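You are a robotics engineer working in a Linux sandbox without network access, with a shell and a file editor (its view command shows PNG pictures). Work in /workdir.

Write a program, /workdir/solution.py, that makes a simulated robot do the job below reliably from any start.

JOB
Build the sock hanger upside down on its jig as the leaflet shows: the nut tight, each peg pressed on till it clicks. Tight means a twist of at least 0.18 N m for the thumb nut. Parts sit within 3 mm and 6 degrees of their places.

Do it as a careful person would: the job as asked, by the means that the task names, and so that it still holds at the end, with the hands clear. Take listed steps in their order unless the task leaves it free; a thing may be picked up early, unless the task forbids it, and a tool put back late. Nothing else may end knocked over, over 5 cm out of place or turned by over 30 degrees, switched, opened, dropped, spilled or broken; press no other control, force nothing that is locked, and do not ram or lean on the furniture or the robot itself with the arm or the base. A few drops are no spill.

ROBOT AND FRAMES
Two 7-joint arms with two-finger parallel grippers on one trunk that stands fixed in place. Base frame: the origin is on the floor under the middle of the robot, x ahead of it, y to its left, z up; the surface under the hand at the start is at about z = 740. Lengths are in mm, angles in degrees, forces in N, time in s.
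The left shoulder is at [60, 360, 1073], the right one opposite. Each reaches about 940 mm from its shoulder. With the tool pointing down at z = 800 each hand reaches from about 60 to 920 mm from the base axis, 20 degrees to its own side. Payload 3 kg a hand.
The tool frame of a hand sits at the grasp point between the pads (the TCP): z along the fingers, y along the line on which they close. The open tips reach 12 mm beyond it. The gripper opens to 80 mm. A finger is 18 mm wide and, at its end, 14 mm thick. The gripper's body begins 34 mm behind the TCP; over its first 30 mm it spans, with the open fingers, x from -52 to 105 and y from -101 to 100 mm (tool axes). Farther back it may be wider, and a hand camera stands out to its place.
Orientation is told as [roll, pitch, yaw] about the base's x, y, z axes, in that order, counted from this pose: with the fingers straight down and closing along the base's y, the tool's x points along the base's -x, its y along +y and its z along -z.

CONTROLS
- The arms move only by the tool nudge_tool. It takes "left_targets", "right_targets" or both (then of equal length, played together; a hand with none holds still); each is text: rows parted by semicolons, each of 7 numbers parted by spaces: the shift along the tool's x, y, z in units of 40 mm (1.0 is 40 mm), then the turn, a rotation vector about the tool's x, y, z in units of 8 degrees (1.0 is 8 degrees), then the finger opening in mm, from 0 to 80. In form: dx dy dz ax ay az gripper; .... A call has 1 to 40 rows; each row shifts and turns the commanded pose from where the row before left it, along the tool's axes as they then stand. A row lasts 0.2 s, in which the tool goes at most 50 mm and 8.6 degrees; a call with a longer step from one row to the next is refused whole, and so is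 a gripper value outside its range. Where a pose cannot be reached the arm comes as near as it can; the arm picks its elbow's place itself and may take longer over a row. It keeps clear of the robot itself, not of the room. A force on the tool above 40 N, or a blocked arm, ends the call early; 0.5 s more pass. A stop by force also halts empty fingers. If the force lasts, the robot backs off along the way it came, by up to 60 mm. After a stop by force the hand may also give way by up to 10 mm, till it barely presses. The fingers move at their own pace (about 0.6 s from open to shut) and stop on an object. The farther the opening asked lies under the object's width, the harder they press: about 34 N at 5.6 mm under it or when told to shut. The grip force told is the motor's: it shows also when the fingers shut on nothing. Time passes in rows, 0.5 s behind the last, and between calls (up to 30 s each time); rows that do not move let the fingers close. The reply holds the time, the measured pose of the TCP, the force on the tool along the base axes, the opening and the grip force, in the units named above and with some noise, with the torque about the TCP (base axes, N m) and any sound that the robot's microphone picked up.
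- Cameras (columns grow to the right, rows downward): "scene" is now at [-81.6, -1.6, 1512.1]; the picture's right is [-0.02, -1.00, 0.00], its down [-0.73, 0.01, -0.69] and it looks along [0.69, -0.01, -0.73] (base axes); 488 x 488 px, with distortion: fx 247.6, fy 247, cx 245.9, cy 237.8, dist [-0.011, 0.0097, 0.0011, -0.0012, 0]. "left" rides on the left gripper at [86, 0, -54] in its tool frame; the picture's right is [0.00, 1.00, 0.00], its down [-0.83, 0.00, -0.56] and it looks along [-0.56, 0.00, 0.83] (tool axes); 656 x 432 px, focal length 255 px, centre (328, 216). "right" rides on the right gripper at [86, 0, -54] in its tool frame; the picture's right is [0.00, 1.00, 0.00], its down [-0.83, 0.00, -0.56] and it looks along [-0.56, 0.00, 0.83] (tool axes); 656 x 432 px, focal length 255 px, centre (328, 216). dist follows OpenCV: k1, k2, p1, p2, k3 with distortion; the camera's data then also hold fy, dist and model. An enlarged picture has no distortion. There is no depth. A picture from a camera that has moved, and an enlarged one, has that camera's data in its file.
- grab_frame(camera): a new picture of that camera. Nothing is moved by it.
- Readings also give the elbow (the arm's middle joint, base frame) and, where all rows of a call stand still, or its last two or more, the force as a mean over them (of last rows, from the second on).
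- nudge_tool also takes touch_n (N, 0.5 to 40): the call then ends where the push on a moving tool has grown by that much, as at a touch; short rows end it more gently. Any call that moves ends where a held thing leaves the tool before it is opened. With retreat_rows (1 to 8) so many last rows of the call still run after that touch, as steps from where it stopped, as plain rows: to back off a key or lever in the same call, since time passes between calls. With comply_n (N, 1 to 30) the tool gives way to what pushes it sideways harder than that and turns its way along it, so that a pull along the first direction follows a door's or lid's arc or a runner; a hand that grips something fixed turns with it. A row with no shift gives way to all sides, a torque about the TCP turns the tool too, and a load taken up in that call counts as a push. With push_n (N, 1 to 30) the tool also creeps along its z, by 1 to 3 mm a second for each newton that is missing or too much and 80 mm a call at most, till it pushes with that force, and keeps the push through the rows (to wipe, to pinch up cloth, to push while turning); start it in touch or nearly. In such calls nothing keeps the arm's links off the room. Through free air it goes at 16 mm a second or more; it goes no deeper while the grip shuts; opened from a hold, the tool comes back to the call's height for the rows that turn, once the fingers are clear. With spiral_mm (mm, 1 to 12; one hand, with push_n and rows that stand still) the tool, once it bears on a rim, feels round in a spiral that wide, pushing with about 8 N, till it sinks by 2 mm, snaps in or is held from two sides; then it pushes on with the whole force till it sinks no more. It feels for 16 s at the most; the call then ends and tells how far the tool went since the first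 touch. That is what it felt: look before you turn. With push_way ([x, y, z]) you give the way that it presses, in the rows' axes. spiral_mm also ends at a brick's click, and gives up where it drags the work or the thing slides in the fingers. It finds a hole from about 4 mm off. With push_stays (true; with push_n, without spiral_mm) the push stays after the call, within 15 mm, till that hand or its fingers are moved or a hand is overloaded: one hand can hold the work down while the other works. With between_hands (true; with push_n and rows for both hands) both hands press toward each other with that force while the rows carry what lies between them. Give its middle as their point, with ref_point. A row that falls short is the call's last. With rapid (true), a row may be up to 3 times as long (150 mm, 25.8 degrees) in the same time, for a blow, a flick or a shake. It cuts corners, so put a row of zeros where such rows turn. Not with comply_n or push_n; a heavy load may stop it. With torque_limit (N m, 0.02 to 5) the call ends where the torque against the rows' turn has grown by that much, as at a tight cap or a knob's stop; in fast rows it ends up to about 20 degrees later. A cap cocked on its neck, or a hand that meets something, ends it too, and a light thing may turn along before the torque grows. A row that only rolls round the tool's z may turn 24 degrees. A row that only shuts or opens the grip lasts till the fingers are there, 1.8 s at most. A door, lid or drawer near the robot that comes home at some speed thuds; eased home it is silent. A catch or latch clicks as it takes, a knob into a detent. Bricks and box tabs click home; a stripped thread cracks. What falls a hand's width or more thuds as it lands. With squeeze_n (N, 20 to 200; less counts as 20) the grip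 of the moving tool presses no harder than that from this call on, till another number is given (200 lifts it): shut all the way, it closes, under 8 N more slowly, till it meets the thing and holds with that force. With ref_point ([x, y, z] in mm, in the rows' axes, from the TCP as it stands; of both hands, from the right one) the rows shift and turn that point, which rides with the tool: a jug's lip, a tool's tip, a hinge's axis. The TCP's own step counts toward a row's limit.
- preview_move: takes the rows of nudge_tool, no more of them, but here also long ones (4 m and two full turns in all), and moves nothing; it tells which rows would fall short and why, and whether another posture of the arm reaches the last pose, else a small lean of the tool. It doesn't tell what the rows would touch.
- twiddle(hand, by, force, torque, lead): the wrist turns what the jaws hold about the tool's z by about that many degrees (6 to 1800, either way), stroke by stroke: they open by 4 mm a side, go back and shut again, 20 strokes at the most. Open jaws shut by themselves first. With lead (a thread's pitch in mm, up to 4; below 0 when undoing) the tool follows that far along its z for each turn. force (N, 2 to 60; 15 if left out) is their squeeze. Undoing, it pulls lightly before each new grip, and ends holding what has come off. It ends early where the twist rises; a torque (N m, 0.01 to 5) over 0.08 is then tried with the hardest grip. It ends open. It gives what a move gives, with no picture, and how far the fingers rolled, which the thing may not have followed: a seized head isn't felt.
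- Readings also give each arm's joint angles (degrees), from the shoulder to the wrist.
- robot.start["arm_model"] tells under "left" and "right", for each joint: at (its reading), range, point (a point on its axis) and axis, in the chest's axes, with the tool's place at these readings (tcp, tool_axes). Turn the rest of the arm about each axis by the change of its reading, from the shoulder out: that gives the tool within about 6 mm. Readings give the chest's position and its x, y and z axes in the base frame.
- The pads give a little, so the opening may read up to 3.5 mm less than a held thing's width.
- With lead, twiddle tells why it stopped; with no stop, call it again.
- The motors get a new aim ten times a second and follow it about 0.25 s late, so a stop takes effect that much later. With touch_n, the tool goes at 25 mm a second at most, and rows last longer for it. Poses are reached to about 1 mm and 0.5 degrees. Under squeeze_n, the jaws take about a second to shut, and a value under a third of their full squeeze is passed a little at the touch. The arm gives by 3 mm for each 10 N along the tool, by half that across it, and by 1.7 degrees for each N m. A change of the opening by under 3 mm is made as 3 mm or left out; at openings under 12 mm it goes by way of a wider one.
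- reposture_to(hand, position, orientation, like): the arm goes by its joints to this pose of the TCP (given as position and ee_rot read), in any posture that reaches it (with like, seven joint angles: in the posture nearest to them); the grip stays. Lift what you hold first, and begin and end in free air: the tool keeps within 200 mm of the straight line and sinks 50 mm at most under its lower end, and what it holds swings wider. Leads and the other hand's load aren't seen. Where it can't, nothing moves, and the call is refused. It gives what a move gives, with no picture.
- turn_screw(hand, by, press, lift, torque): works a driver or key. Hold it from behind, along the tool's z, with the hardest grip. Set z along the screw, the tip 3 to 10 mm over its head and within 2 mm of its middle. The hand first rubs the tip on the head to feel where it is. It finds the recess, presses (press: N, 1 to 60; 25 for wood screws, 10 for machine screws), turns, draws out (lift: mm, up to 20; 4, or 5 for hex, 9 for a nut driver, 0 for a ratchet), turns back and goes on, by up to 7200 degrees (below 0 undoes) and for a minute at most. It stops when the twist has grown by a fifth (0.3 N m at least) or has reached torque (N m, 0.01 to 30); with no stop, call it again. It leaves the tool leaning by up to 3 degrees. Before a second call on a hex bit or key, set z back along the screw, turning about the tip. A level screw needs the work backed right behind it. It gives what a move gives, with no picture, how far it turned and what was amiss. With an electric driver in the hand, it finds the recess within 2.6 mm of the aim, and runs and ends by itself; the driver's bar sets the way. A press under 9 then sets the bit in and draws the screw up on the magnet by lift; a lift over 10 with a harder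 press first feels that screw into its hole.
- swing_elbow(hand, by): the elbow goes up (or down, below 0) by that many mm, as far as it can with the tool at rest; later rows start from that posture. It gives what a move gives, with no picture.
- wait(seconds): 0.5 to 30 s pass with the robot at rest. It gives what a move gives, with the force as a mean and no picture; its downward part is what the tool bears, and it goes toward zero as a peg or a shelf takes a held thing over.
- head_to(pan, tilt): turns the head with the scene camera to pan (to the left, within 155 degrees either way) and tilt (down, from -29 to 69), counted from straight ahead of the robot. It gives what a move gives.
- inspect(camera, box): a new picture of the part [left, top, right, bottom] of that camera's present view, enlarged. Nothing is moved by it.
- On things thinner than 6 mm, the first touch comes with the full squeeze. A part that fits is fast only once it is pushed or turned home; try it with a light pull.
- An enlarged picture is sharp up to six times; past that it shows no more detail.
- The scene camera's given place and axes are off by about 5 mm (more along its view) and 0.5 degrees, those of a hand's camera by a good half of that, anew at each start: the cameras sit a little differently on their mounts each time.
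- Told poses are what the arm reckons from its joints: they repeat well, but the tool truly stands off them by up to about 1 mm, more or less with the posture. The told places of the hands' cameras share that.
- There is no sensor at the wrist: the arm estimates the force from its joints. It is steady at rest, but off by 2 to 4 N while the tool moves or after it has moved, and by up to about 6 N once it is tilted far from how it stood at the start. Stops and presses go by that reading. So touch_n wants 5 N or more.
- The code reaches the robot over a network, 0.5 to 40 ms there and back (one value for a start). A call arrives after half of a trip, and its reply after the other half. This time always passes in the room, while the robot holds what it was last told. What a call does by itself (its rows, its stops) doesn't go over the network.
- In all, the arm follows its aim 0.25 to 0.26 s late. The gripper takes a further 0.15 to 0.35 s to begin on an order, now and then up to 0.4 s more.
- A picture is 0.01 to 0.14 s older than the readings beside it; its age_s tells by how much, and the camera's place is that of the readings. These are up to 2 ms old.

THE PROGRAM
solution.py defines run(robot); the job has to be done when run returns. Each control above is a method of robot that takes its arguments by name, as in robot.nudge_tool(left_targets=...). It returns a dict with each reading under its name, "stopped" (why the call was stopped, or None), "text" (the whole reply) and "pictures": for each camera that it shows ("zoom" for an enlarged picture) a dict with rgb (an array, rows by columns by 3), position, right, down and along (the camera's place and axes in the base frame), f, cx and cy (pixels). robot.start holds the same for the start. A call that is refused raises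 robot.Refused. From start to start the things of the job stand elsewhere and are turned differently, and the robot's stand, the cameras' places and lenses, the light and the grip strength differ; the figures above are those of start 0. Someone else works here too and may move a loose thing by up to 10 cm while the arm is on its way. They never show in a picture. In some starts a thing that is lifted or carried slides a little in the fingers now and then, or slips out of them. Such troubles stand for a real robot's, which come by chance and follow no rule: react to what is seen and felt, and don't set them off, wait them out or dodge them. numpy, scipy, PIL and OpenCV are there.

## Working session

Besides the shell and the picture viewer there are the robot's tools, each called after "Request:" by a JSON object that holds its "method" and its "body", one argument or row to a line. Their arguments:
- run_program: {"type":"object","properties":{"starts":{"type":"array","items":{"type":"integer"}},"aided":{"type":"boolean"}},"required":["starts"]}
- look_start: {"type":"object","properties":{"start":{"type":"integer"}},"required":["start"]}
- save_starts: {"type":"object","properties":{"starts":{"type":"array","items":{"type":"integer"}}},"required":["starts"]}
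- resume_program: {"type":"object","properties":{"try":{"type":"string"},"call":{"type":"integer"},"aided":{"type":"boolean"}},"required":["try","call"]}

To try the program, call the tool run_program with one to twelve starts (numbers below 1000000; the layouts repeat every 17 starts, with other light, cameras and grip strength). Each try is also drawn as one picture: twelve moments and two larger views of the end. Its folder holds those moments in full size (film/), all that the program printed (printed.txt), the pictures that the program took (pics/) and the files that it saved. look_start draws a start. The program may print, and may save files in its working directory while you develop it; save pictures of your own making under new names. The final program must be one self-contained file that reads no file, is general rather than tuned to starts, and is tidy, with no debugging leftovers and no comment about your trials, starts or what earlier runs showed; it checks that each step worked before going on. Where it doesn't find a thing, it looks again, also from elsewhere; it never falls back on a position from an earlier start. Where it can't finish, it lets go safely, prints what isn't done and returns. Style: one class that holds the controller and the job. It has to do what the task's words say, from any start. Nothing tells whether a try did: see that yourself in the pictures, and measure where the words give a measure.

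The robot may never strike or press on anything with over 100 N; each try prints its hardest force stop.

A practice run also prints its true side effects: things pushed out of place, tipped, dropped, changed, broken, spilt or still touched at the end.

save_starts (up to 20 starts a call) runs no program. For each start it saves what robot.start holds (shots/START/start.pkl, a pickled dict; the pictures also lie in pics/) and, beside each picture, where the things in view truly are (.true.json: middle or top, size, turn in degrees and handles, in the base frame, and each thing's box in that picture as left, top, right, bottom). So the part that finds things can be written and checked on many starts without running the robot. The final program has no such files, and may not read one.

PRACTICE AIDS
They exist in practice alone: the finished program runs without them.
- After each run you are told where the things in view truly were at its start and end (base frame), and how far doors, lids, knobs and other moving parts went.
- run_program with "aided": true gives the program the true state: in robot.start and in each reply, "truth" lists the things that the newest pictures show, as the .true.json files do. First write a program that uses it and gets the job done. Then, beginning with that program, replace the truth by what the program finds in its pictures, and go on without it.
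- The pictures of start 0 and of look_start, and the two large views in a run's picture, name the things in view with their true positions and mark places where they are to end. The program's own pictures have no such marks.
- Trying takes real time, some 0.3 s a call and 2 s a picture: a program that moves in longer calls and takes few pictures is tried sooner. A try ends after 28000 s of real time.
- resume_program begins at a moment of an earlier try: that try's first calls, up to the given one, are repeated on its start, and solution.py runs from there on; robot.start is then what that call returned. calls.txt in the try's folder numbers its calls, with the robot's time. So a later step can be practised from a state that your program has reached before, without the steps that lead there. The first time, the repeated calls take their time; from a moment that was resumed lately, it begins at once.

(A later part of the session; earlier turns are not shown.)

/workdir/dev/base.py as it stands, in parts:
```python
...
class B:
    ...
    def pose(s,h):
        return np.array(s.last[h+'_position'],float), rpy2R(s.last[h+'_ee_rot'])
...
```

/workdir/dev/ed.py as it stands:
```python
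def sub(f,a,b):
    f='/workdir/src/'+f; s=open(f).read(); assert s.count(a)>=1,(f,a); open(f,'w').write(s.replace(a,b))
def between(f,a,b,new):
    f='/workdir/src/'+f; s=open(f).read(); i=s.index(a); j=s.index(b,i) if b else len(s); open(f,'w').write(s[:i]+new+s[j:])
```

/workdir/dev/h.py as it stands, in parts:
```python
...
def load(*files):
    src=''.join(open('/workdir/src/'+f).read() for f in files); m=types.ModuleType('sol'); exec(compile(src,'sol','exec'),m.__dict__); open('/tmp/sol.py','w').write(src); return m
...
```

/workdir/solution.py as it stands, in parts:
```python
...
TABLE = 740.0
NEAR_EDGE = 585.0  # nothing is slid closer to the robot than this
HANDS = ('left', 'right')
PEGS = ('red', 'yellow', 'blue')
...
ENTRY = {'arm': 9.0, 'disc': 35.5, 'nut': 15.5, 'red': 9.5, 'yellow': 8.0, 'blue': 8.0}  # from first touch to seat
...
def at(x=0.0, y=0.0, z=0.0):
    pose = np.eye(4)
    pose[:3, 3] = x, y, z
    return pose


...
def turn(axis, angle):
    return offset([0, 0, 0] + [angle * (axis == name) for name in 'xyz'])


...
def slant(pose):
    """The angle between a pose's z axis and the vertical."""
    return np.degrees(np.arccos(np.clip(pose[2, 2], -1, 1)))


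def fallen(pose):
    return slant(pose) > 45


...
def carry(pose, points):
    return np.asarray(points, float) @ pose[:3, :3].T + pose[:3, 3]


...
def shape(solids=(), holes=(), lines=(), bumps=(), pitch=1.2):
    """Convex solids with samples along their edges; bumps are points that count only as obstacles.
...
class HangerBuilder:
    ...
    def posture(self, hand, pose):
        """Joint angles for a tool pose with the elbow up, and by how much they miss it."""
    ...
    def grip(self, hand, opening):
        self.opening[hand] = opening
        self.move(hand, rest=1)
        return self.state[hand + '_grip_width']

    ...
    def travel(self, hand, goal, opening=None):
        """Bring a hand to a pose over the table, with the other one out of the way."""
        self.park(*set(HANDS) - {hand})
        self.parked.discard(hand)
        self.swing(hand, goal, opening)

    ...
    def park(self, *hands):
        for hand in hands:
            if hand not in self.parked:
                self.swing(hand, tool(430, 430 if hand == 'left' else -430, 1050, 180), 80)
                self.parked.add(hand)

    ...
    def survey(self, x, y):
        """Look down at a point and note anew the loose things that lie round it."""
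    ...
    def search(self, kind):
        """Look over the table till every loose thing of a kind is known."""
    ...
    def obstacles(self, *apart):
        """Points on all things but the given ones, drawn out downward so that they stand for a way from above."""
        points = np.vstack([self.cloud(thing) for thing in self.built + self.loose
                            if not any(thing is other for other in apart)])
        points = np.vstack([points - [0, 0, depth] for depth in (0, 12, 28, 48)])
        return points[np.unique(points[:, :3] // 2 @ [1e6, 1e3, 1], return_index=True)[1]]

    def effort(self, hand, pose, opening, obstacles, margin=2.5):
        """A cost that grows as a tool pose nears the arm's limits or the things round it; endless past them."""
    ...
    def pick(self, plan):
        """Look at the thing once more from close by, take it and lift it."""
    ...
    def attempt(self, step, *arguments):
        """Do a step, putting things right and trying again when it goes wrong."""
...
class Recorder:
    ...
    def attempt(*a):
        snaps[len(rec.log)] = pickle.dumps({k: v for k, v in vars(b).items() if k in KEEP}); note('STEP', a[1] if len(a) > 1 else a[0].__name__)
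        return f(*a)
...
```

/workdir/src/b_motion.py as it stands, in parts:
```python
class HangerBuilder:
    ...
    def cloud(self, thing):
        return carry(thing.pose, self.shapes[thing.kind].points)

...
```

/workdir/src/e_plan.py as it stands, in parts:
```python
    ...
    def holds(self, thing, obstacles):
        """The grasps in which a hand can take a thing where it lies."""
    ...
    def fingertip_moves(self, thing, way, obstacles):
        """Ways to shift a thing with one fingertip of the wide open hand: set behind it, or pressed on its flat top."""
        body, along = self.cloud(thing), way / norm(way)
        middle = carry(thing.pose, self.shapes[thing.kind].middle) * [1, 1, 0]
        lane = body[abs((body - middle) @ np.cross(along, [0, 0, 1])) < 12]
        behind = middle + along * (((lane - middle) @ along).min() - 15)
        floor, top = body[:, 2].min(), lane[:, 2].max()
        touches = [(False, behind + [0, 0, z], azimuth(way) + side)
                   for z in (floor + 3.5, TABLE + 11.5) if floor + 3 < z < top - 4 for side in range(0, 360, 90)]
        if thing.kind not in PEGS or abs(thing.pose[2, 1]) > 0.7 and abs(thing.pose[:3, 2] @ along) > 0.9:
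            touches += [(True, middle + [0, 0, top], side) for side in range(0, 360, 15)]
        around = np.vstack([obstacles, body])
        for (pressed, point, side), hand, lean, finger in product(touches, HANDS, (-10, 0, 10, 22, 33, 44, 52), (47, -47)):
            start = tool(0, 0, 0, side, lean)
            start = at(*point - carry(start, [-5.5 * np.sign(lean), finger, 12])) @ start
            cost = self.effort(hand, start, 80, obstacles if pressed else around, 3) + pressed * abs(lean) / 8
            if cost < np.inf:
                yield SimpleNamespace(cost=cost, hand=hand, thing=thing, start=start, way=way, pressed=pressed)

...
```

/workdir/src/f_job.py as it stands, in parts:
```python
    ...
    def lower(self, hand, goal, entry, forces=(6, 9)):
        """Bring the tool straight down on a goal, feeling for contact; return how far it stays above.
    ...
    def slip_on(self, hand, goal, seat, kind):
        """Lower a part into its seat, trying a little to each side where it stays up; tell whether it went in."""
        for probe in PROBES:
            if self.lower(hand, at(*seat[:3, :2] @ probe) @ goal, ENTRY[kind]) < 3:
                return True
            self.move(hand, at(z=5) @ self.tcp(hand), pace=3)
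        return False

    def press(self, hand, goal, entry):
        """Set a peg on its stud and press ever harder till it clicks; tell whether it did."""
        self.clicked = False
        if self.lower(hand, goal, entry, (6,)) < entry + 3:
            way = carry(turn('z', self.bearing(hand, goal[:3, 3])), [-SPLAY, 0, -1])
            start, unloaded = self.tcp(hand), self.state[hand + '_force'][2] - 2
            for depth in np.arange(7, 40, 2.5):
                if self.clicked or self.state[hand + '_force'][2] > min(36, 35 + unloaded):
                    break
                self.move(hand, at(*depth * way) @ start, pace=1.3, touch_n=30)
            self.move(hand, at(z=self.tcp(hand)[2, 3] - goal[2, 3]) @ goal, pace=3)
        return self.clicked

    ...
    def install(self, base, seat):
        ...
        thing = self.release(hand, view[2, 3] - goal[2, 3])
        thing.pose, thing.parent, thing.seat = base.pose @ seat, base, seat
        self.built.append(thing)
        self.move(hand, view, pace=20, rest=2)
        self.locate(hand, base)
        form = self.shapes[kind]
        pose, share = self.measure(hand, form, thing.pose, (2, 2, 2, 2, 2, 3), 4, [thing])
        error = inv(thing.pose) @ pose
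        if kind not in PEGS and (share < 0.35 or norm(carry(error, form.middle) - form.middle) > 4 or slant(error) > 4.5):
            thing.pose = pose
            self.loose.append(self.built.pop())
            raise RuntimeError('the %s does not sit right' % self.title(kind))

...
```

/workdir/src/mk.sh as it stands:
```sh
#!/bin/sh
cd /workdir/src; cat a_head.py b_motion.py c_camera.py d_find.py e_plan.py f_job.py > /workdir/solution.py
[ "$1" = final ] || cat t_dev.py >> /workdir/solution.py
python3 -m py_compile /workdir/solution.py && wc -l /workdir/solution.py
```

```bash
cd /workdir/runs; awk '/STEP nut/{p=1} /STEP clamp/{p=0} p' 038_start19/trace.txt | cut -c1-175 | head -26; cd /workdir/dev; python3 - <<'EOF'
import pickle
d=pickle.load(open('/workdir/runs/038_start19/log.pkl','rb'))
n,kw,r=d['log'][166]
print(kw); print({k:v for k,v in r.items() if 'reach' in k or k in ('stopped','left_joint angles')})
print([ (round(a),round(b)) for a,b in d['start']['arm_model']['left']['range']])
EOF
```

```text
[161] STEP nut
[161] PLAN nut left cost 6.0 [842.0, 118.0, 740.0] -> [775.0, -19.0, 846.0] grasp [0.0, 0.0, 16.0] lean 42 open 40
[163]   move l 265.8 [842.6, 116.9, 895.2] [0.8, -1.1, -0.9]   F [0.5, -1.7, 1.2] w 40.2  q [10, 62, 0, 54, 47, 63, 81]
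[164]   move l 267.5 [842.4, 118.4, 801.9] [0.6, 0.4, 0.6]   F [3.0, -0.9, 2.4] w 40.2  q [9, 73, 2, 47, 47, 60, 78]
[166]   move l 269.4 [840.8, 118.2, 773.1] [-0.8, -0.2, 0.8]   F [1.0, -2.3, 4.1] w 40.2  q [8, 86, 4, 27, 41, 67, 80]
[167] !! move the left arm fell short of a pose
[167] !! pick the left arm fell short of a pose
[168]   move l 272.1 [839.1, 120.0, 895.2] [-1.1, 0.8, -1.0]   F [1.1, -1.5, 1.2] w 40.2  q [0, 65, 18, 51, 28, 64, 84]
[169]   move l 280.6 [794.6, 132.7, 954.7] [-0.7, -0.4, -0.3]   F [1.7, 0.5, 2.5] w 80.0  q [-18, 44, 40, 93, -51, 27, -149]
[170]   move l 281.7 [795.8, 133.1, 955.5] [0.5, 0.0, 0.5]   F [1.3, 0.2, 2.8] w 80.0  q [-18, 44, 40, 93, -51, 28, -149]
[172] survey 840 119 ['nut 841 118 740 y8 s0 q0.65']
[172] PLAN nut left cost 5.9 [842.0, 119.0, 740.0] -> [775.0, -19.0, 846.0] grasp [0.0, 0.0, 16.0] lean 46 open 40
[174]   move l 297.3 [842.1, 118.4, 895.3] [0.2, -0.2, -0.5]   F [0.2, -1.2, 2.4] w 40.0  q [-1, 59, 18, 63, 38, 51, 84]
[175]   move l 299.0 [842.4, 118.5, 800.7] [0.5, -0.1, -0.5]   F [-0.4, -1.5, 1.9] w 40.0  q [1, 71, 18, 56, 37, 49, 80]
[177]   move l 300.2 [840.9, 118.9, 771.6] [-0.7, 0.1, -0.6]   F [0.4, -0.5, 2.6] w 40.0  q [1, 73, 18, 55, 38, 46, 79]
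[178]   move l 302.1 [842.1, 118.2, 756.9] [0.5, -0.6, 0.7] 6  F [1.0, -0.3, 3.3] w 40.0  q [1, 76, 18, 52, 38, 46, 79]
[179]   move l 303.2 [842.1, 118.2, 756.9]    F [1.1, -0.4, 3.5] w 28.8  q [1, 76, 18, 52, 38, 46, 79]
[180]   move l 304.5 [843.0, 118.3, 773.1] [0.9, 0.1, 0.2]   F [0.8, -0.3, 2.1] w 28.8  q [1, 74, 18, 54, 38, 46, 80]
[180]  picked [-0.3, 0.2, 0.0][0.0, -0.0, 1.6] 0.66
[181]   move l 305.8 [841.8, 118.4, 900.3] [-1.2, 0.1, -0.1]   F [1.5, -1.9, 2.4] w 28.8  q [0, 58, 18, 65, 38, 49, 84]
[183]   move l 318.0 [752.3, -13.1, 900.4] [0.6, -0.4, 0.0]   F [1.8, -0.1, 0.3] w 28.8  q [21, 45, 4, 88, -81, 9, -94]
[184]   move l 319.1 [752.0, -12.4, 900.6] [0.3, 0.3, 0.2]   F [1.4, -0.1, 0.7] w 28.8  q [21, 44, 4, 88, -81, 9, -95]
[185]  hold [-0.0, -0.3, 0.7][0.1, 0.0, 0.0] 1.00
[186]  measure [-0.7, -0.4, 0.0][-0.0, -0.0, -0.2] 0.81
[186]  locate hub [774.6, -19.0, 816.0][-0.0, -0.0, 0.5]
[187]   move l 320.5 [773.9, -19.5, 890.7] [-1.0, -0.4, -1.0]   F [0.8, 0.4, 1.0] w 28.8  q [20, 49, 6, 82, -78, 10, -99]
{'left_targets': '-0.04073 -0.00274 0.04405 -0.00472 -0.00000 -0.00071 40.00000;-0.04073 -0.00277 0.04405 -0.00472 -0.00000 -0.00071 40.00000;-0.04073 -0.00281 0.04405 -0.00472 -0.00000 -0.00071 40.00000;-0.04073 -0.00284 0.04405 -0.00472 -0.00000 -0.00071 40.00000;-0.04073 -0.00287 0.04405 -0.00472 -0.00000 -0.00071 40.00000;-0.04072 -0.00291 0.04404 -0.00472 -0.00000 -0.00071 40.00000;-0.04072 -0.00294 0.04404 -0.00472 -0.00000 -0.00071 40.00000', 'touch_n': 6}
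{'stopped': None, 'left_joint angles': [4.8, 87.3, 16.1, 26.9, 28.5, 65.8, 81.8], 'left hand out of reach, approached as far as the arm can': 'row 3 (row 3: the arm is stretched; short by 3.0 mm and 0.0 degrees)'}
[(-164, 164), (-99, 99), (-164, 164), (6, 174), (-164, 164), (-33, 179), (-209, 119)]
```

```bash
cd /workdir/src; grep -n "STEP" /workdir/runs/038_start21/trace.txt | head -3; N=$(grep "STEP" /workdir/runs/038_start21/trace.txt | head -1 | tr -dc '0-9'); ./mk.sh; cat > t_exp.py <<EOF

RESUME = ('038_start21', $N)


def job(b, note):
    def show(hand):
        print([([round(x) for x in t['centre']], t['yaw'], t['tilt']) for t in b.robot.grab_frame(camera=hand)['truth'] if 'arm' in t['name']])
    for roll, (x, y) in ((88, (690, 370)), (-75, (700, 290))):
        things = [t for t in b.search('arm') if not fallen(t.pose)]
        plan = b.plan(sorted(things, key=lambda t: t.pose[0, 3])[:1], b.hub.pose @ turn('z', 90) @ at(69))
        b.pick(plan); h = plan.hand
        best = None
        for yaw in range(0, 360, 30):
            for pitch in (0, 30, -30, 50, -50):
                for z in (25, 45, 70, 100):
                    P = at(x, y, TABLE + z) @ turn('z', yaw) @ turn('y', pitch * 0) @ turn('x', roll * 0.62) @ inv(b.held.in_hand)
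                    e = b.effort(h, P, 80, b.obstacles())
                    if e < np.inf and (best is None or e + z / 10 < best[0]) and b.posture(h, P)[1] < 0.5: best = (e + z / 10, P, z)
        print('drop from', best[2])
        b.travel(h, best[1]); b.held = None; b.grip(h, 60); b.survey(x, y); show(h)
        print('   ', ['%d %d %d s%d q%.2f' % (*t.pose[:3, 3], slant(t.pose), t.quality) for t in b.loose if t.kind == 'arm'])
    for angle in (270, 90, 0, 180):
        b.attempt(b.fit_part, 'arm', b.hub, turn('z', angle) @ at(69))
    b.park(*HANDS)
EOF
cat t_exp.py >> ../solution.py; echo $N
```

```text
9:[13] STEP arm
49:[56] STEP arm
80:[82] STEP arm
1464 /workdir/solution.py
13
```

Request:
{"method": "resume_program", "body": {
  "try": "038_start21",
  "call": 13,
  "aided": true
}}

```text
start 21: the program ran to its end; ended at 89 s after 41 calls; force stops 0; side effects: none; picture: runs/039_start21/film.png
truly, at the start (base frame, mm): hanger arm middle [591.0, 186.0, 749.0], turned -80.0 degrees; hanger arm middle [669.0, 144.0, 749.0], turned -109.0 degrees; hanger arm middle [744.0, 221.0, 749.0], turned -95.0 degrees; hanger arm middle [827.0, 179.0, 749.0], turned -95.0 degrees; clamp disc middle [938.0, 282.0, 746.0], turned -58.0 degrees; yellow hanger peg middle [685.0, -258.0, 779.0], turned -95.0 degrees; blue hanger peg middle [724.0, -322.0, 779.0], turned -95.0 degrees; yellow hanger peg middle [678.0, -348.0, 779.0], turned -95.0 degrees; blue hanger peg middle [729.0, -262.0, 779.0], turned -95.0 degrees; yellow hanger peg middle [719.0, -382.0, 779.0], turned -95.0 degrees; blue hanger peg middle [683.0, -288.0, 779.0], turned -95.0 degrees; yellow hanger peg middle [727.0, -292.0, 779.0], turned -95.0 degrees;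 blue hanger peg middle [675.0, -378.0, 779.0], turned -95.0 degrees; thumb nut middle [882.0, 117.0, 746.0], turned -69.0 degrees; red hanger peg middle [680.0, -318.0, 779.0], turned -95.0 degrees; hanger hub middle [775.0, -20.0, 806.0], turned -90.0 degrees
truly, at the end (base frame, mm): hanger arm middle [686.0, 382.0, 748.0], turned -79.0 degrees; hanger arm middle [668.0, 144.0, 749.0], turned -108.0 degrees; hanger arm middle [744.0, 221.0, 749.0], turned -95.0 degrees; hanger arm middle [827.0, 179.0, 749.0], turned -95.0 degrees; clamp disc middle [938.0, 282.0, 746.0], turned -58.0 degrees; yellow hanger peg middle [685.0, -258.0, 779.0], turned -95.0 degrees; blue hanger peg middle [724.0, -322.0, 779.0], turned -95.0 degrees; yellow hanger peg middle [678.0, -348.0, 779.0], turned -95.0 degrees; blue hanger peg middle [729.0, -262.0, 779.0], turned -95.0 degrees; yellow hanger peg middle [719.0, -382.0, 779.0], turned -95.0 degrees; blue hanger peg middle [683.0, -288.0, 779.0], turned -95.0 degrees; yellow hanger peg middle [727.0, -292.0, 779.0], turned -95.0 degrees; blue hanger peg middle [675.0, -378.0, 779.0], turned -95.0 degrees; thumb nut middle [882.0, 117.0, 746.0], turned -69.0 degrees; red hanger peg middle [680.0, -318.0, 779.0], turned -95.0 degrees; hanger hub middle [775.0, -20.0, 806.0], turned -90.0 degrees
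drop from 70
[([686, 382, 748], -79.0, 90), ([669, 144, 749], -109.0, 0), ([744, 221, 749], -95.0, 0), ([827, 179, 749], -95.0, 0)]
    ['668 144 739 s0 q0.88', '826 178 739 s0 q0.87', '743 220 739 s0 q0.91', '694 383 747 s90 q0.81']
  try: r = f(*a, **k)
             ~^^^^^^^^^
  File "solution.py", line 958, in pick
    self.move(hand, self.within_reach(hand, at(z=16) @ self.tcp(hand)), pace=5)
    ~~~~~~~~~^^^^^^^^^^^^^^^^^^^^^^^^^^^^^^^^^^^^^^^^^^^^^^^^^^^^^^^^^^^^^^^^^^
  File "solution.py", line 1395, in g
    try: r = f(*a, **k)
             ~^^^^^^^^^
  File "solution.py", line 269, in move
    raise RuntimeError('the %s slipped out of the fingers' % self.title(kind))
RuntimeError: the arm slipped out of the fingers
```

```bash
cd /workdir/src; ./mk.sh; sed -i 's/((88, (690, 370)), (-75, (700, 290)))/((88, (690, 370)),)/' t_exp.py; cat t_exp.py >> ../solution.py
```

```text
1464 /workdir/solution.py
```

Request:
{"method": "resume_program", "body": {
  "try": "038_start21",
  "call": 13,
  "aided": true
}}

```text
start 21: the program ran to its end; ended at 294 s after 173 calls; force stops 0; side effects: none; picture: runs/040_start21/film.png
truly, at the start (base frame, mm): hanger arm middle [591.0, 186.0, 749.0], turned -80.0 degrees; hanger arm middle [669.0, 144.0, 749.0], turned -109.0 degrees; hanger arm middle [744.0, 221.0, 749.0], turned -95.0 degrees; hanger arm middle [827.0, 179.0, 749.0], turned -95.0 degrees; clamp disc middle [938.0, 282.0, 746.0], turned -58.0 degrees; yellow hanger peg middle [685.0, -258.0, 779.0], turned -95.0 degrees; blue hanger peg middle [724.0, -322.0, 779.0], turned -95.0 degrees; yellow hanger peg middle [678.0, -348.0, 779.0], turned -95.0 degrees; blue hanger peg middle [729.0, -262.0, 779.0], turned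 -95.0 degrees; yellow hanger peg middle [719.0, -382.0, 779.0], turned -95.0 degrees; blue hanger peg middle [683.0, -288.0, 779.0], turned -95.0 degrees; yellow hanger peg middle [727.0, -292.0, 779.0], turned -95.0 degrees; blue hanger peg middle [675.0, -378.0, 779.0], turned -95.0 degrees; thumb nut middle [882.0, 117.0, 746.0], turned -69.0 degrees; red hanger peg middle [680.0, -318.0, 779.0], turned -95.0 degrees; hanger hub middle [775.0, -20.0, 806.0], turned -90.0 degrees
truly, at the end (base frame, mm): hanger arm middle [705.0, -19.0, 825.0], turned 178.0 degrees; hanger arm middle [773.0, -90.0, 825.0], turned -91.0 degrees; hanger arm middle [777.0, 49.0, 825.0], turned 88.0 degrees; hanger arm middle [844.0, -23.0, 825.0], turned -2.0 degrees; clamp disc middle [938.0, 282.0, 746.0], turned -58.0 degrees; yellow hanger peg middle [685.0, -258.0, 779.0], turned -95.0 degrees; blue hanger peg middle [724.0, -322.0, 779.0], turned -95.0 degrees; yellow hanger peg middle [678.0, -348.0, 779.0], turned -95.0 degrees; blue hanger peg middle [729.0, -262.0, 779.0], turned -95.0 degrees; yellow hanger peg middle [719.0, -382.0, 779.0], turned -95.0 degrees; blue hanger peg middle [683.0, -288.0, 779.0], turned -95.0 degrees; yellow hanger peg middle [727.0, -292.0, 779.0], turned -95.0 degrees; blue hanger peg middle [675.0, -378.0, 779.0], turned -95.0 degrees; thumb nut middle [882.0, 117.0, 746.0], turned -69.0 degrees; red hanger peg middle [680.0, -318.0, 779.0], turned -95.0 degrees; peg board middle [702.0, -320.0, 749.0], turned -95.0 degrees
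drop from 70
[([688, 375, 748], 55.0, 90), ([669, 144, 749], -109.0, 0), ([744, 221, 749], -95.0, 0), ([827, 179, 749], -95.0, 0)]
    ['826 178 739 s0 q0.87', '668 143 739 s0 q0.87', '743 220 739 s0 q0.90', '694 369 747 s90 q0.84']
```

```bash
cd /workdir/dev; python3 tr.py 040_start21; grep -E "PLAN|survey|SETDOWN" ../runs/040_start21/trace.txt | tail -12 | cut -c1-170
```

```text
040_start21 S L0 S 
[35]arm R12 l-0.3 
[61]arm L0 l-0.2 m[90]1.7/1/q0.98 
[90]arm L20 l-0.5 
[117]arm L0 l0.2 S DOWN L0 l0.0
[15] survey 740 220 ['arm 826 178 739 y-94 s0 q0.87', 'arm 668 143 739 y-108 s0 q0.87', 'arm 743 220 739 y-95 s0 q0.82', 'arm 590 185 739 y100 s0 q0.73']
[15] PLAN arm left cost 2.4 [591.0, 186.0, 740.0] -> [774.0, 48.0, 816.0] grasp [-22.0, 0.0, 14.0] lean 0 open 27
[34] survey 690 370 ['arm 743 220 739 y-95 s0 q0.90', 'arm 694 369 747 y54 s90 q0.84']
[35] PLAN arm right cost 6.2 [668.0, 144.0, 740.0] -> [775.0, -90.0, 816.0] grasp [-22.0, 0.0, 16.0] lean 12 open 27
[61] PLAN arm left cost 3.1 [744.0, 221.0, 740.0] -> [776.0, 48.0, 816.0] grasp [-22.0, 0.0, 14.0] lean 0 open 27
[90] PLAN arm left cost 7.9 [826.0, 179.0, 740.0] -> [844.0, -21.0, 816.0] grasp [-22.0, 0.0, 16.0] lean 20 open 27
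[117] PLAN arm left cost 1.2 [695.0, 370.0, 748.0] -> [691.0, 354.0, 748.0] grasp [-30.0, -8.0, 5.0] lean 0 open 21
[145] survey 691 354 ['arm 701 346 739 y58 s0 q0.88']
[145] SETDOWN [691.2, 353.7, 748.0][-82.4, -42.8, 42.8]
[145] PLAN arm left cost 2.1 [701.0, 347.0, 740.0] -> [706.0, -20.0, 816.0] grasp [-22.0, 0.0, 14.0] lean 0 open 27
```

```bash
cd /workdir/dev; python3 - <<'EOF'
import glob,re,numpy as np
from scipy.spatial.transform import Rotation as R
rows=[]
for f in sorted(glob.glob('/workdir/runs/03[58]_*/trace.txt')):
    L=open(f).read().split('\n'); step=None
    for i,l in enumerate(L):
        if ' STEP ' in l:
            if step in('red','yellow','blue') and 'measure' in L[i-1]:
                v=[float(x) for x in re.findall(r'-?\d+\.\d+',L[i-1])]
                M=R.from_rotvec(v[3:6],degrees=True).as_matrix(); m=np.array([0,0,28.7])
                rows.append((v[6],np.linalg.norm(M@m+v[:3]-m),np.degrees(np.arccos(M[2,2])),f.split('/')[3],step,L[i-1].split()[0]))
            step=l.split()[2]
print(len(rows))
for k,rev in((0,False),(1,True),(2,True)): print([ (round(float(r[k]),2),r[3][4:],r[4],r[5]) for r in sorted(rows,key=lambda r:r[k],reverse=rev)[:5]])
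EOF
```

```text
198
[(0.83, 'start34', 'yellow', '[294]'), (0.87, 'start10', 'yellow', '[392]'), (0.87, 'start19', 'blue', '[471]'), (0.88, 'start8', 'yellow', '[322]'), (0.88, 'start103', 'blue', '[470]')]
[(1.85, 'start21', 'blue', '[512]'), (1.85, 'start129', 'blue', '[589]'), (1.77, 'start10', 'blue', '[516]'), (1.69, 'start103', 'yellow', '[307]'), (1.65, 'start34', 'blue', '[455]')]
[(1.99, 'start34', 'yellow', '[294]'), (1.53, 'start103', 'yellow', '[307]'), (1.4, 'start34', 'red', '[262]'), (1.32, 'start6', 'blue', '[531]'), (1.22, 'start18', 'red', '[414]')]
```

```bash
cat > /tmp/e5.py <<'EOF'
import sys; sys.path.insert(0, '/workdir/dev')
from ed import *
F='f_job.py'
sub(F, "        if kind not in PEGS and (share < 0.35 or norm(carry(error, form.middle) - form.middle) > 4 or slant(error) > 4.5):",
       "        if share < 0.35 or norm(carry(error, form.middle) - form.middle) > 4 or slant(error) > 4.5:")
EOF
python3 /tmp/e5.py; cd /workdir/src; ./mk.sh final; cd ..; python3 - <<'EOF'
import ast,re
s=open('solution.py').read(); t=ast.parse(s)
names=[n.name for n in ast.walk(t) if isinstance(n,ast.FunctionDef)]+[x.id for n in t.body if isinstance(n,ast.Assign) for tg in n.targets for x in ast.walk(tg) if isinstance(x,ast.Name)]
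names+=[a.asname or a.name for n in t.body if isinstance(n,(ast.Import,ast.ImportFrom)) for a in n.names]
print('unused',[n for n in names if len(re.findall(r'\b%s\b'%n,s))<2])
print('classes',[n.name for n in t.body if isinstance(n,ast.ClassDef)])
print('words',re.findall(r'.*(?:truth|open\(|pickle|print\(|TODO|debug|trial[^)]).*',s))
for i,l in enumerate(s.split('\n')):
    if len(l)>120: print(i+1,len(l),l.strip())
EOF
grep -n "#" solution.py | cut -c1-130
```

```text
1371 /workdir/solution.py
unused ['__init__']
classes ['HangerBuilder']
words ["                print('Trouble:', reason)", "                print('Stopped:', trouble)", "        print('Not done: ' + ', '.join(undone) if undone else 'The hanger is built.')"]
220 123 """The reach to spare at a tool pose, the last joint's rough angle, and the middles of the wrist's two knuckles."""
351 122 return shape([(solid + [0, width / 2, 0]) * [1, side, 1] for solid in (pad, shank) for side in (1, -1)], pitch=99)
372 121 pads = shape(lines=[(*carry(to_camera, ends), to_camera[:3, :3] @ normal) for *ends, normal in lines], pitch=0.3)
377 121 view.image, np.percentile(view.image, 6, axis=(0, 1)).astype(np.float32) + brighter)}) for view in views]
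624 121 count, labels = cv2.connectedComponents(cv2.dilate(own, np.ones((13 if colour == 'wood' else 3,) * 2, np.uint8)))
639 123 quality, pose = max((self.explain(wide, views, kind, blob, weights, level) for level in (True, False)),
710 121 jig.pose = max((jig.pose @ turn('z', angle) for angle in (0, 90, 180, 270)), key=lambda pose: pose[0, 0])
752 131 room = min(self.gap(hand_boxes(opening), carry(inv(pose), obstacles)), norm(obstacles - wrist[:, None], axis=2).min() - 72)
811 124 ends[key] = min(((self.effort(hold.hand, seat @ twist @ grasp, hold.width + 9, obstacles), seat @ twist)
815 124 options.append(SimpleNamespace(**{**vars(hold), 'cost': hold.cost + cost}, goal=goal @ inv(hold.twist)))
843 128 return [at(*spot[:2], TABLE) @ turn('z', yaw) @ rest for spot in spots[:16 if fallen(attitude) else 30] for yaw in yaws]
886 123 for (pressed, point, side), hand, lean, finger in product(touches, HANDS, (-10, 0, 10, 22, 33, 44, 52), (47, -47)):
897 123 if self.holds(thing, obstacles) if fallen(thing.pose) else thing.kind in PEGS and thing.pose[2, 3] > TABLE + 5:
904 130 if min(tree.query(carry(step, body))[0].min() for step in steps) < 3 or self.cloud(moved)[:, 0].min() < NEAR_EDGE:
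909 129 option.cost += sum(self.effort(option.hand, step @ option.start, 80, obstacles, 3) for step in steps) / 3
1139 121 if self.press(hand, goal, ENTRY[kind]) if kind in PEGS else self.slip_on(hand, goal, base.pose @ seat, kind):
1243 125 """Close the fingers on a loose arm so that it lies as the hub will under the nut; tell whether a hand reached it."""
19:NEAR_EDGE = 585.0  # nothing is slid closer to the robot than this
24:ENTRY = {'arm': 9.0, 'disc': 35.5, 'nut': 15.5, 'red': 9.5, 'yellow': 8.0, 'blue': 8.0}  # from first touch to seat
26:PLAY = 1.5  # how far the hub can turn in its slot; the nut winds it clockwise to that stop
27:SPLAY = 0.17  # how far a pressing hand gives outward for each mm of push
196:    # ---- kinematics
250:    # ---- motion
329:    # ---- pictures and edge fitting
495:    # ---- finding things
721:    # ---- choosing grasps
916:    # ---- handling one part
1229:    # ---- the job
```

```bash
cp /workdir/solution.py /tmp/before.py; cat > /tmp/e6.py <<'EOF'
import sys; sys.path.insert(0, '/workdir/dev')
from ed import *
def wrap(f, a, b, n): sub(f, a + ' ' + b, a + '\n' + ' ' * n + b)
sub('b_motion.py', "The reach to spare at a tool pose, the last joint's rough angle, and the middles of the wrist's two knuckles.", "The reach to spare at a tool pose, the last joint's rough angle, and the wrist's two knuckles.")
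C='c_camera.py'; D='d_find.py'; E='e_plan.py'; F='f_job.py'
wrap(C, "return shape([(solid + [0, width / 2, 0]) * [1, side, 1]", "for solid in (pad, shank)", 22)
wrap(C, "pads = shape(lines=[(*carry(to_camera, ends), to_camera[:3, :3] @ normal)", "for *ends, normal", 28)
wrap(C, ".astype(np.float32) + brighter)})", "for view in views]", 16)
sub(D, "        count, labels = cv2.connectedComponents(cv2.dilate(own, np.ones((13 if colour == 'wood' else 3,) * 2, np.uint8)))",
       "        bridge = np.ones((13 if colour == 'wood' else 3,) * 2, np.uint8)\n        count, labels = cv2.connectedComponents(cv2.dilate(own, bridge))")
sub(D, "blob, weights, level) for level in (True, False)),\n                                        key=lambda answer: answer[0])",
       "blob, weights, level)\n                                         for level in (True, False)), key=lambda answer: answer[0])")
wrap(D, "for angle in (0, 90, 180, 270)),", "key=lambda pose", 31)
wrap(E, "carry(inv(pose), obstacles)),", "norm(obstacles - wrist", 19)
sub(E, "hold.width + 9, obstacles), seat @ twist)\n                                     for twist in turns), key",
       "hold.width + 9, obstacles),\n                                      seat @ twist) for twist in turns), key")
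wrap(E, "'cost': hold.cost + cost},", "goal=goal @", 51)
wrap(E, "@ turn('z', yaw) @ rest", "for spot in spots[:16", 16)
sub(E, "        around = np.vstack([obstacles, body])\n        for (pressed, point, side), hand, lean, finger in product(touches, HANDS, (-10, 0, 10, 22, 33, 44, 52), (47, -47)):",
       "        around, leans = np.vstack([obstacles, body]), (-10, 0, 10, 22, 33, 44, 52)\n        for (pressed, point, side), hand, lean, finger in product(touches, HANDS, leans, (47, -47)):")
sub(E, "            if self.holds(thing, obstacles) if fallen(thing.pose) else thing.kind in PEGS and thing.pose[2, 3] > TABLE + 5:",
       "            pinned = thing.kind in PEGS and thing.pose[2, 3] > TABLE + 5\n            if self.holds(thing, obstacles) if fallen(thing.pose) else pinned:")
sub(E, "                if min(tree.query(carry(step, body))[0].min() for step in steps) < 3 or self.cloud(moved)[:, 0].min() < NEAR_EDGE:",
       "                room = min(tree.query(carry(step, body))[0].min() for step in steps)\n                if room < 3 or self.cloud(moved)[:, 0].min() < NEAR_EDGE:")
wrap(E, "step @ option.start, 80, obstacles, 3)", "for step in steps) / 3", 43)
sub(F, "            if self.press(hand, goal, ENTRY[kind]) if kind in PEGS else self.slip_on(hand, goal, base.pose @ seat, kind):",
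       "            if self.press(hand, goal, kind) if kind in PEGS else self.slip_on(hand, goal, base.pose @ seat, kind):")
sub(F, "def press(self, hand, goal, entry):", "def press(self, hand, goal, kind):")
sub(F, "if self.lower(hand, goal, entry, (6,)) < entry + 3:", "if self.lower(hand, goal, ENTRY[kind], (6,)) < ENTRY[kind] + 3:")
sub(F, "Close the fingers on a loose arm so that it lies as the hub will under the nut; tell whether a hand reached it.", "Pinch a loose arm so that it lies as the hub will under the nut; tell whether a hand reached it.")
EOF
python3 /tmp/e6.py; cd /workdir/src; ./mk.sh final; cd ..; awk 'length>120' solution.py | wc -l; python3 - <<'EOF'
import ast,difflib
a,b=(ast.unparse(ast.parse(open(f).read())).split('\n') for f in ('/tmp/before.py','/workdir/solution.py'))
for l in difflib.unified_diff(a,b,lineterm='',n=0):
    if l[0] in '+' : print(l[:1],l[1:].strip()[:130])
EOF
cp solution.py dev/sol_final1.py
```

```text
1382 /workdir/solution.py
0
+ ++
+ """The reach to spare at a tool pose, the last joint's rough angle, and the wrist's two knuckles."""
+ bridge = np.ones((13 if colour == 'wood' else 3,) * 2, np.uint8)
+ count, labels = cv2.connectedComponents(cv2.dilate(own, bridge))
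+ around, leans = (np.vstack([obstacles, body]), (-10, 0, 10, 22, 33, 44, 52))
+ for (pressed, point, side), hand, lean, finger in product(touches, HANDS, leans, (47, -47)):
+ pinned = thing.kind in PEGS and thing.pose[2, 3] > TABLE + 5
+ if self.holds(thing, obstacles) if fallen(thing.pose) else pinned:
+ room = min((tree.query(carry(step, body))[0].min() for step in steps))
+ if room < 3 or self.cloud(moved)[:, 0].min() < NEAR_EDGE:
+ def press(self, hand, goal, kind):
+ if self.lower(hand, goal, ENTRY[kind], (6,)) < ENTRY[kind] + 3:
+ if self.press(hand, goal, kind) if kind in PEGS else self.slip_on(hand, goal, base.pose @ seat, kind):
+ """Pinch a loose arm so that it lies as the hub will under the nut; tell whether a hand reached it."""
```

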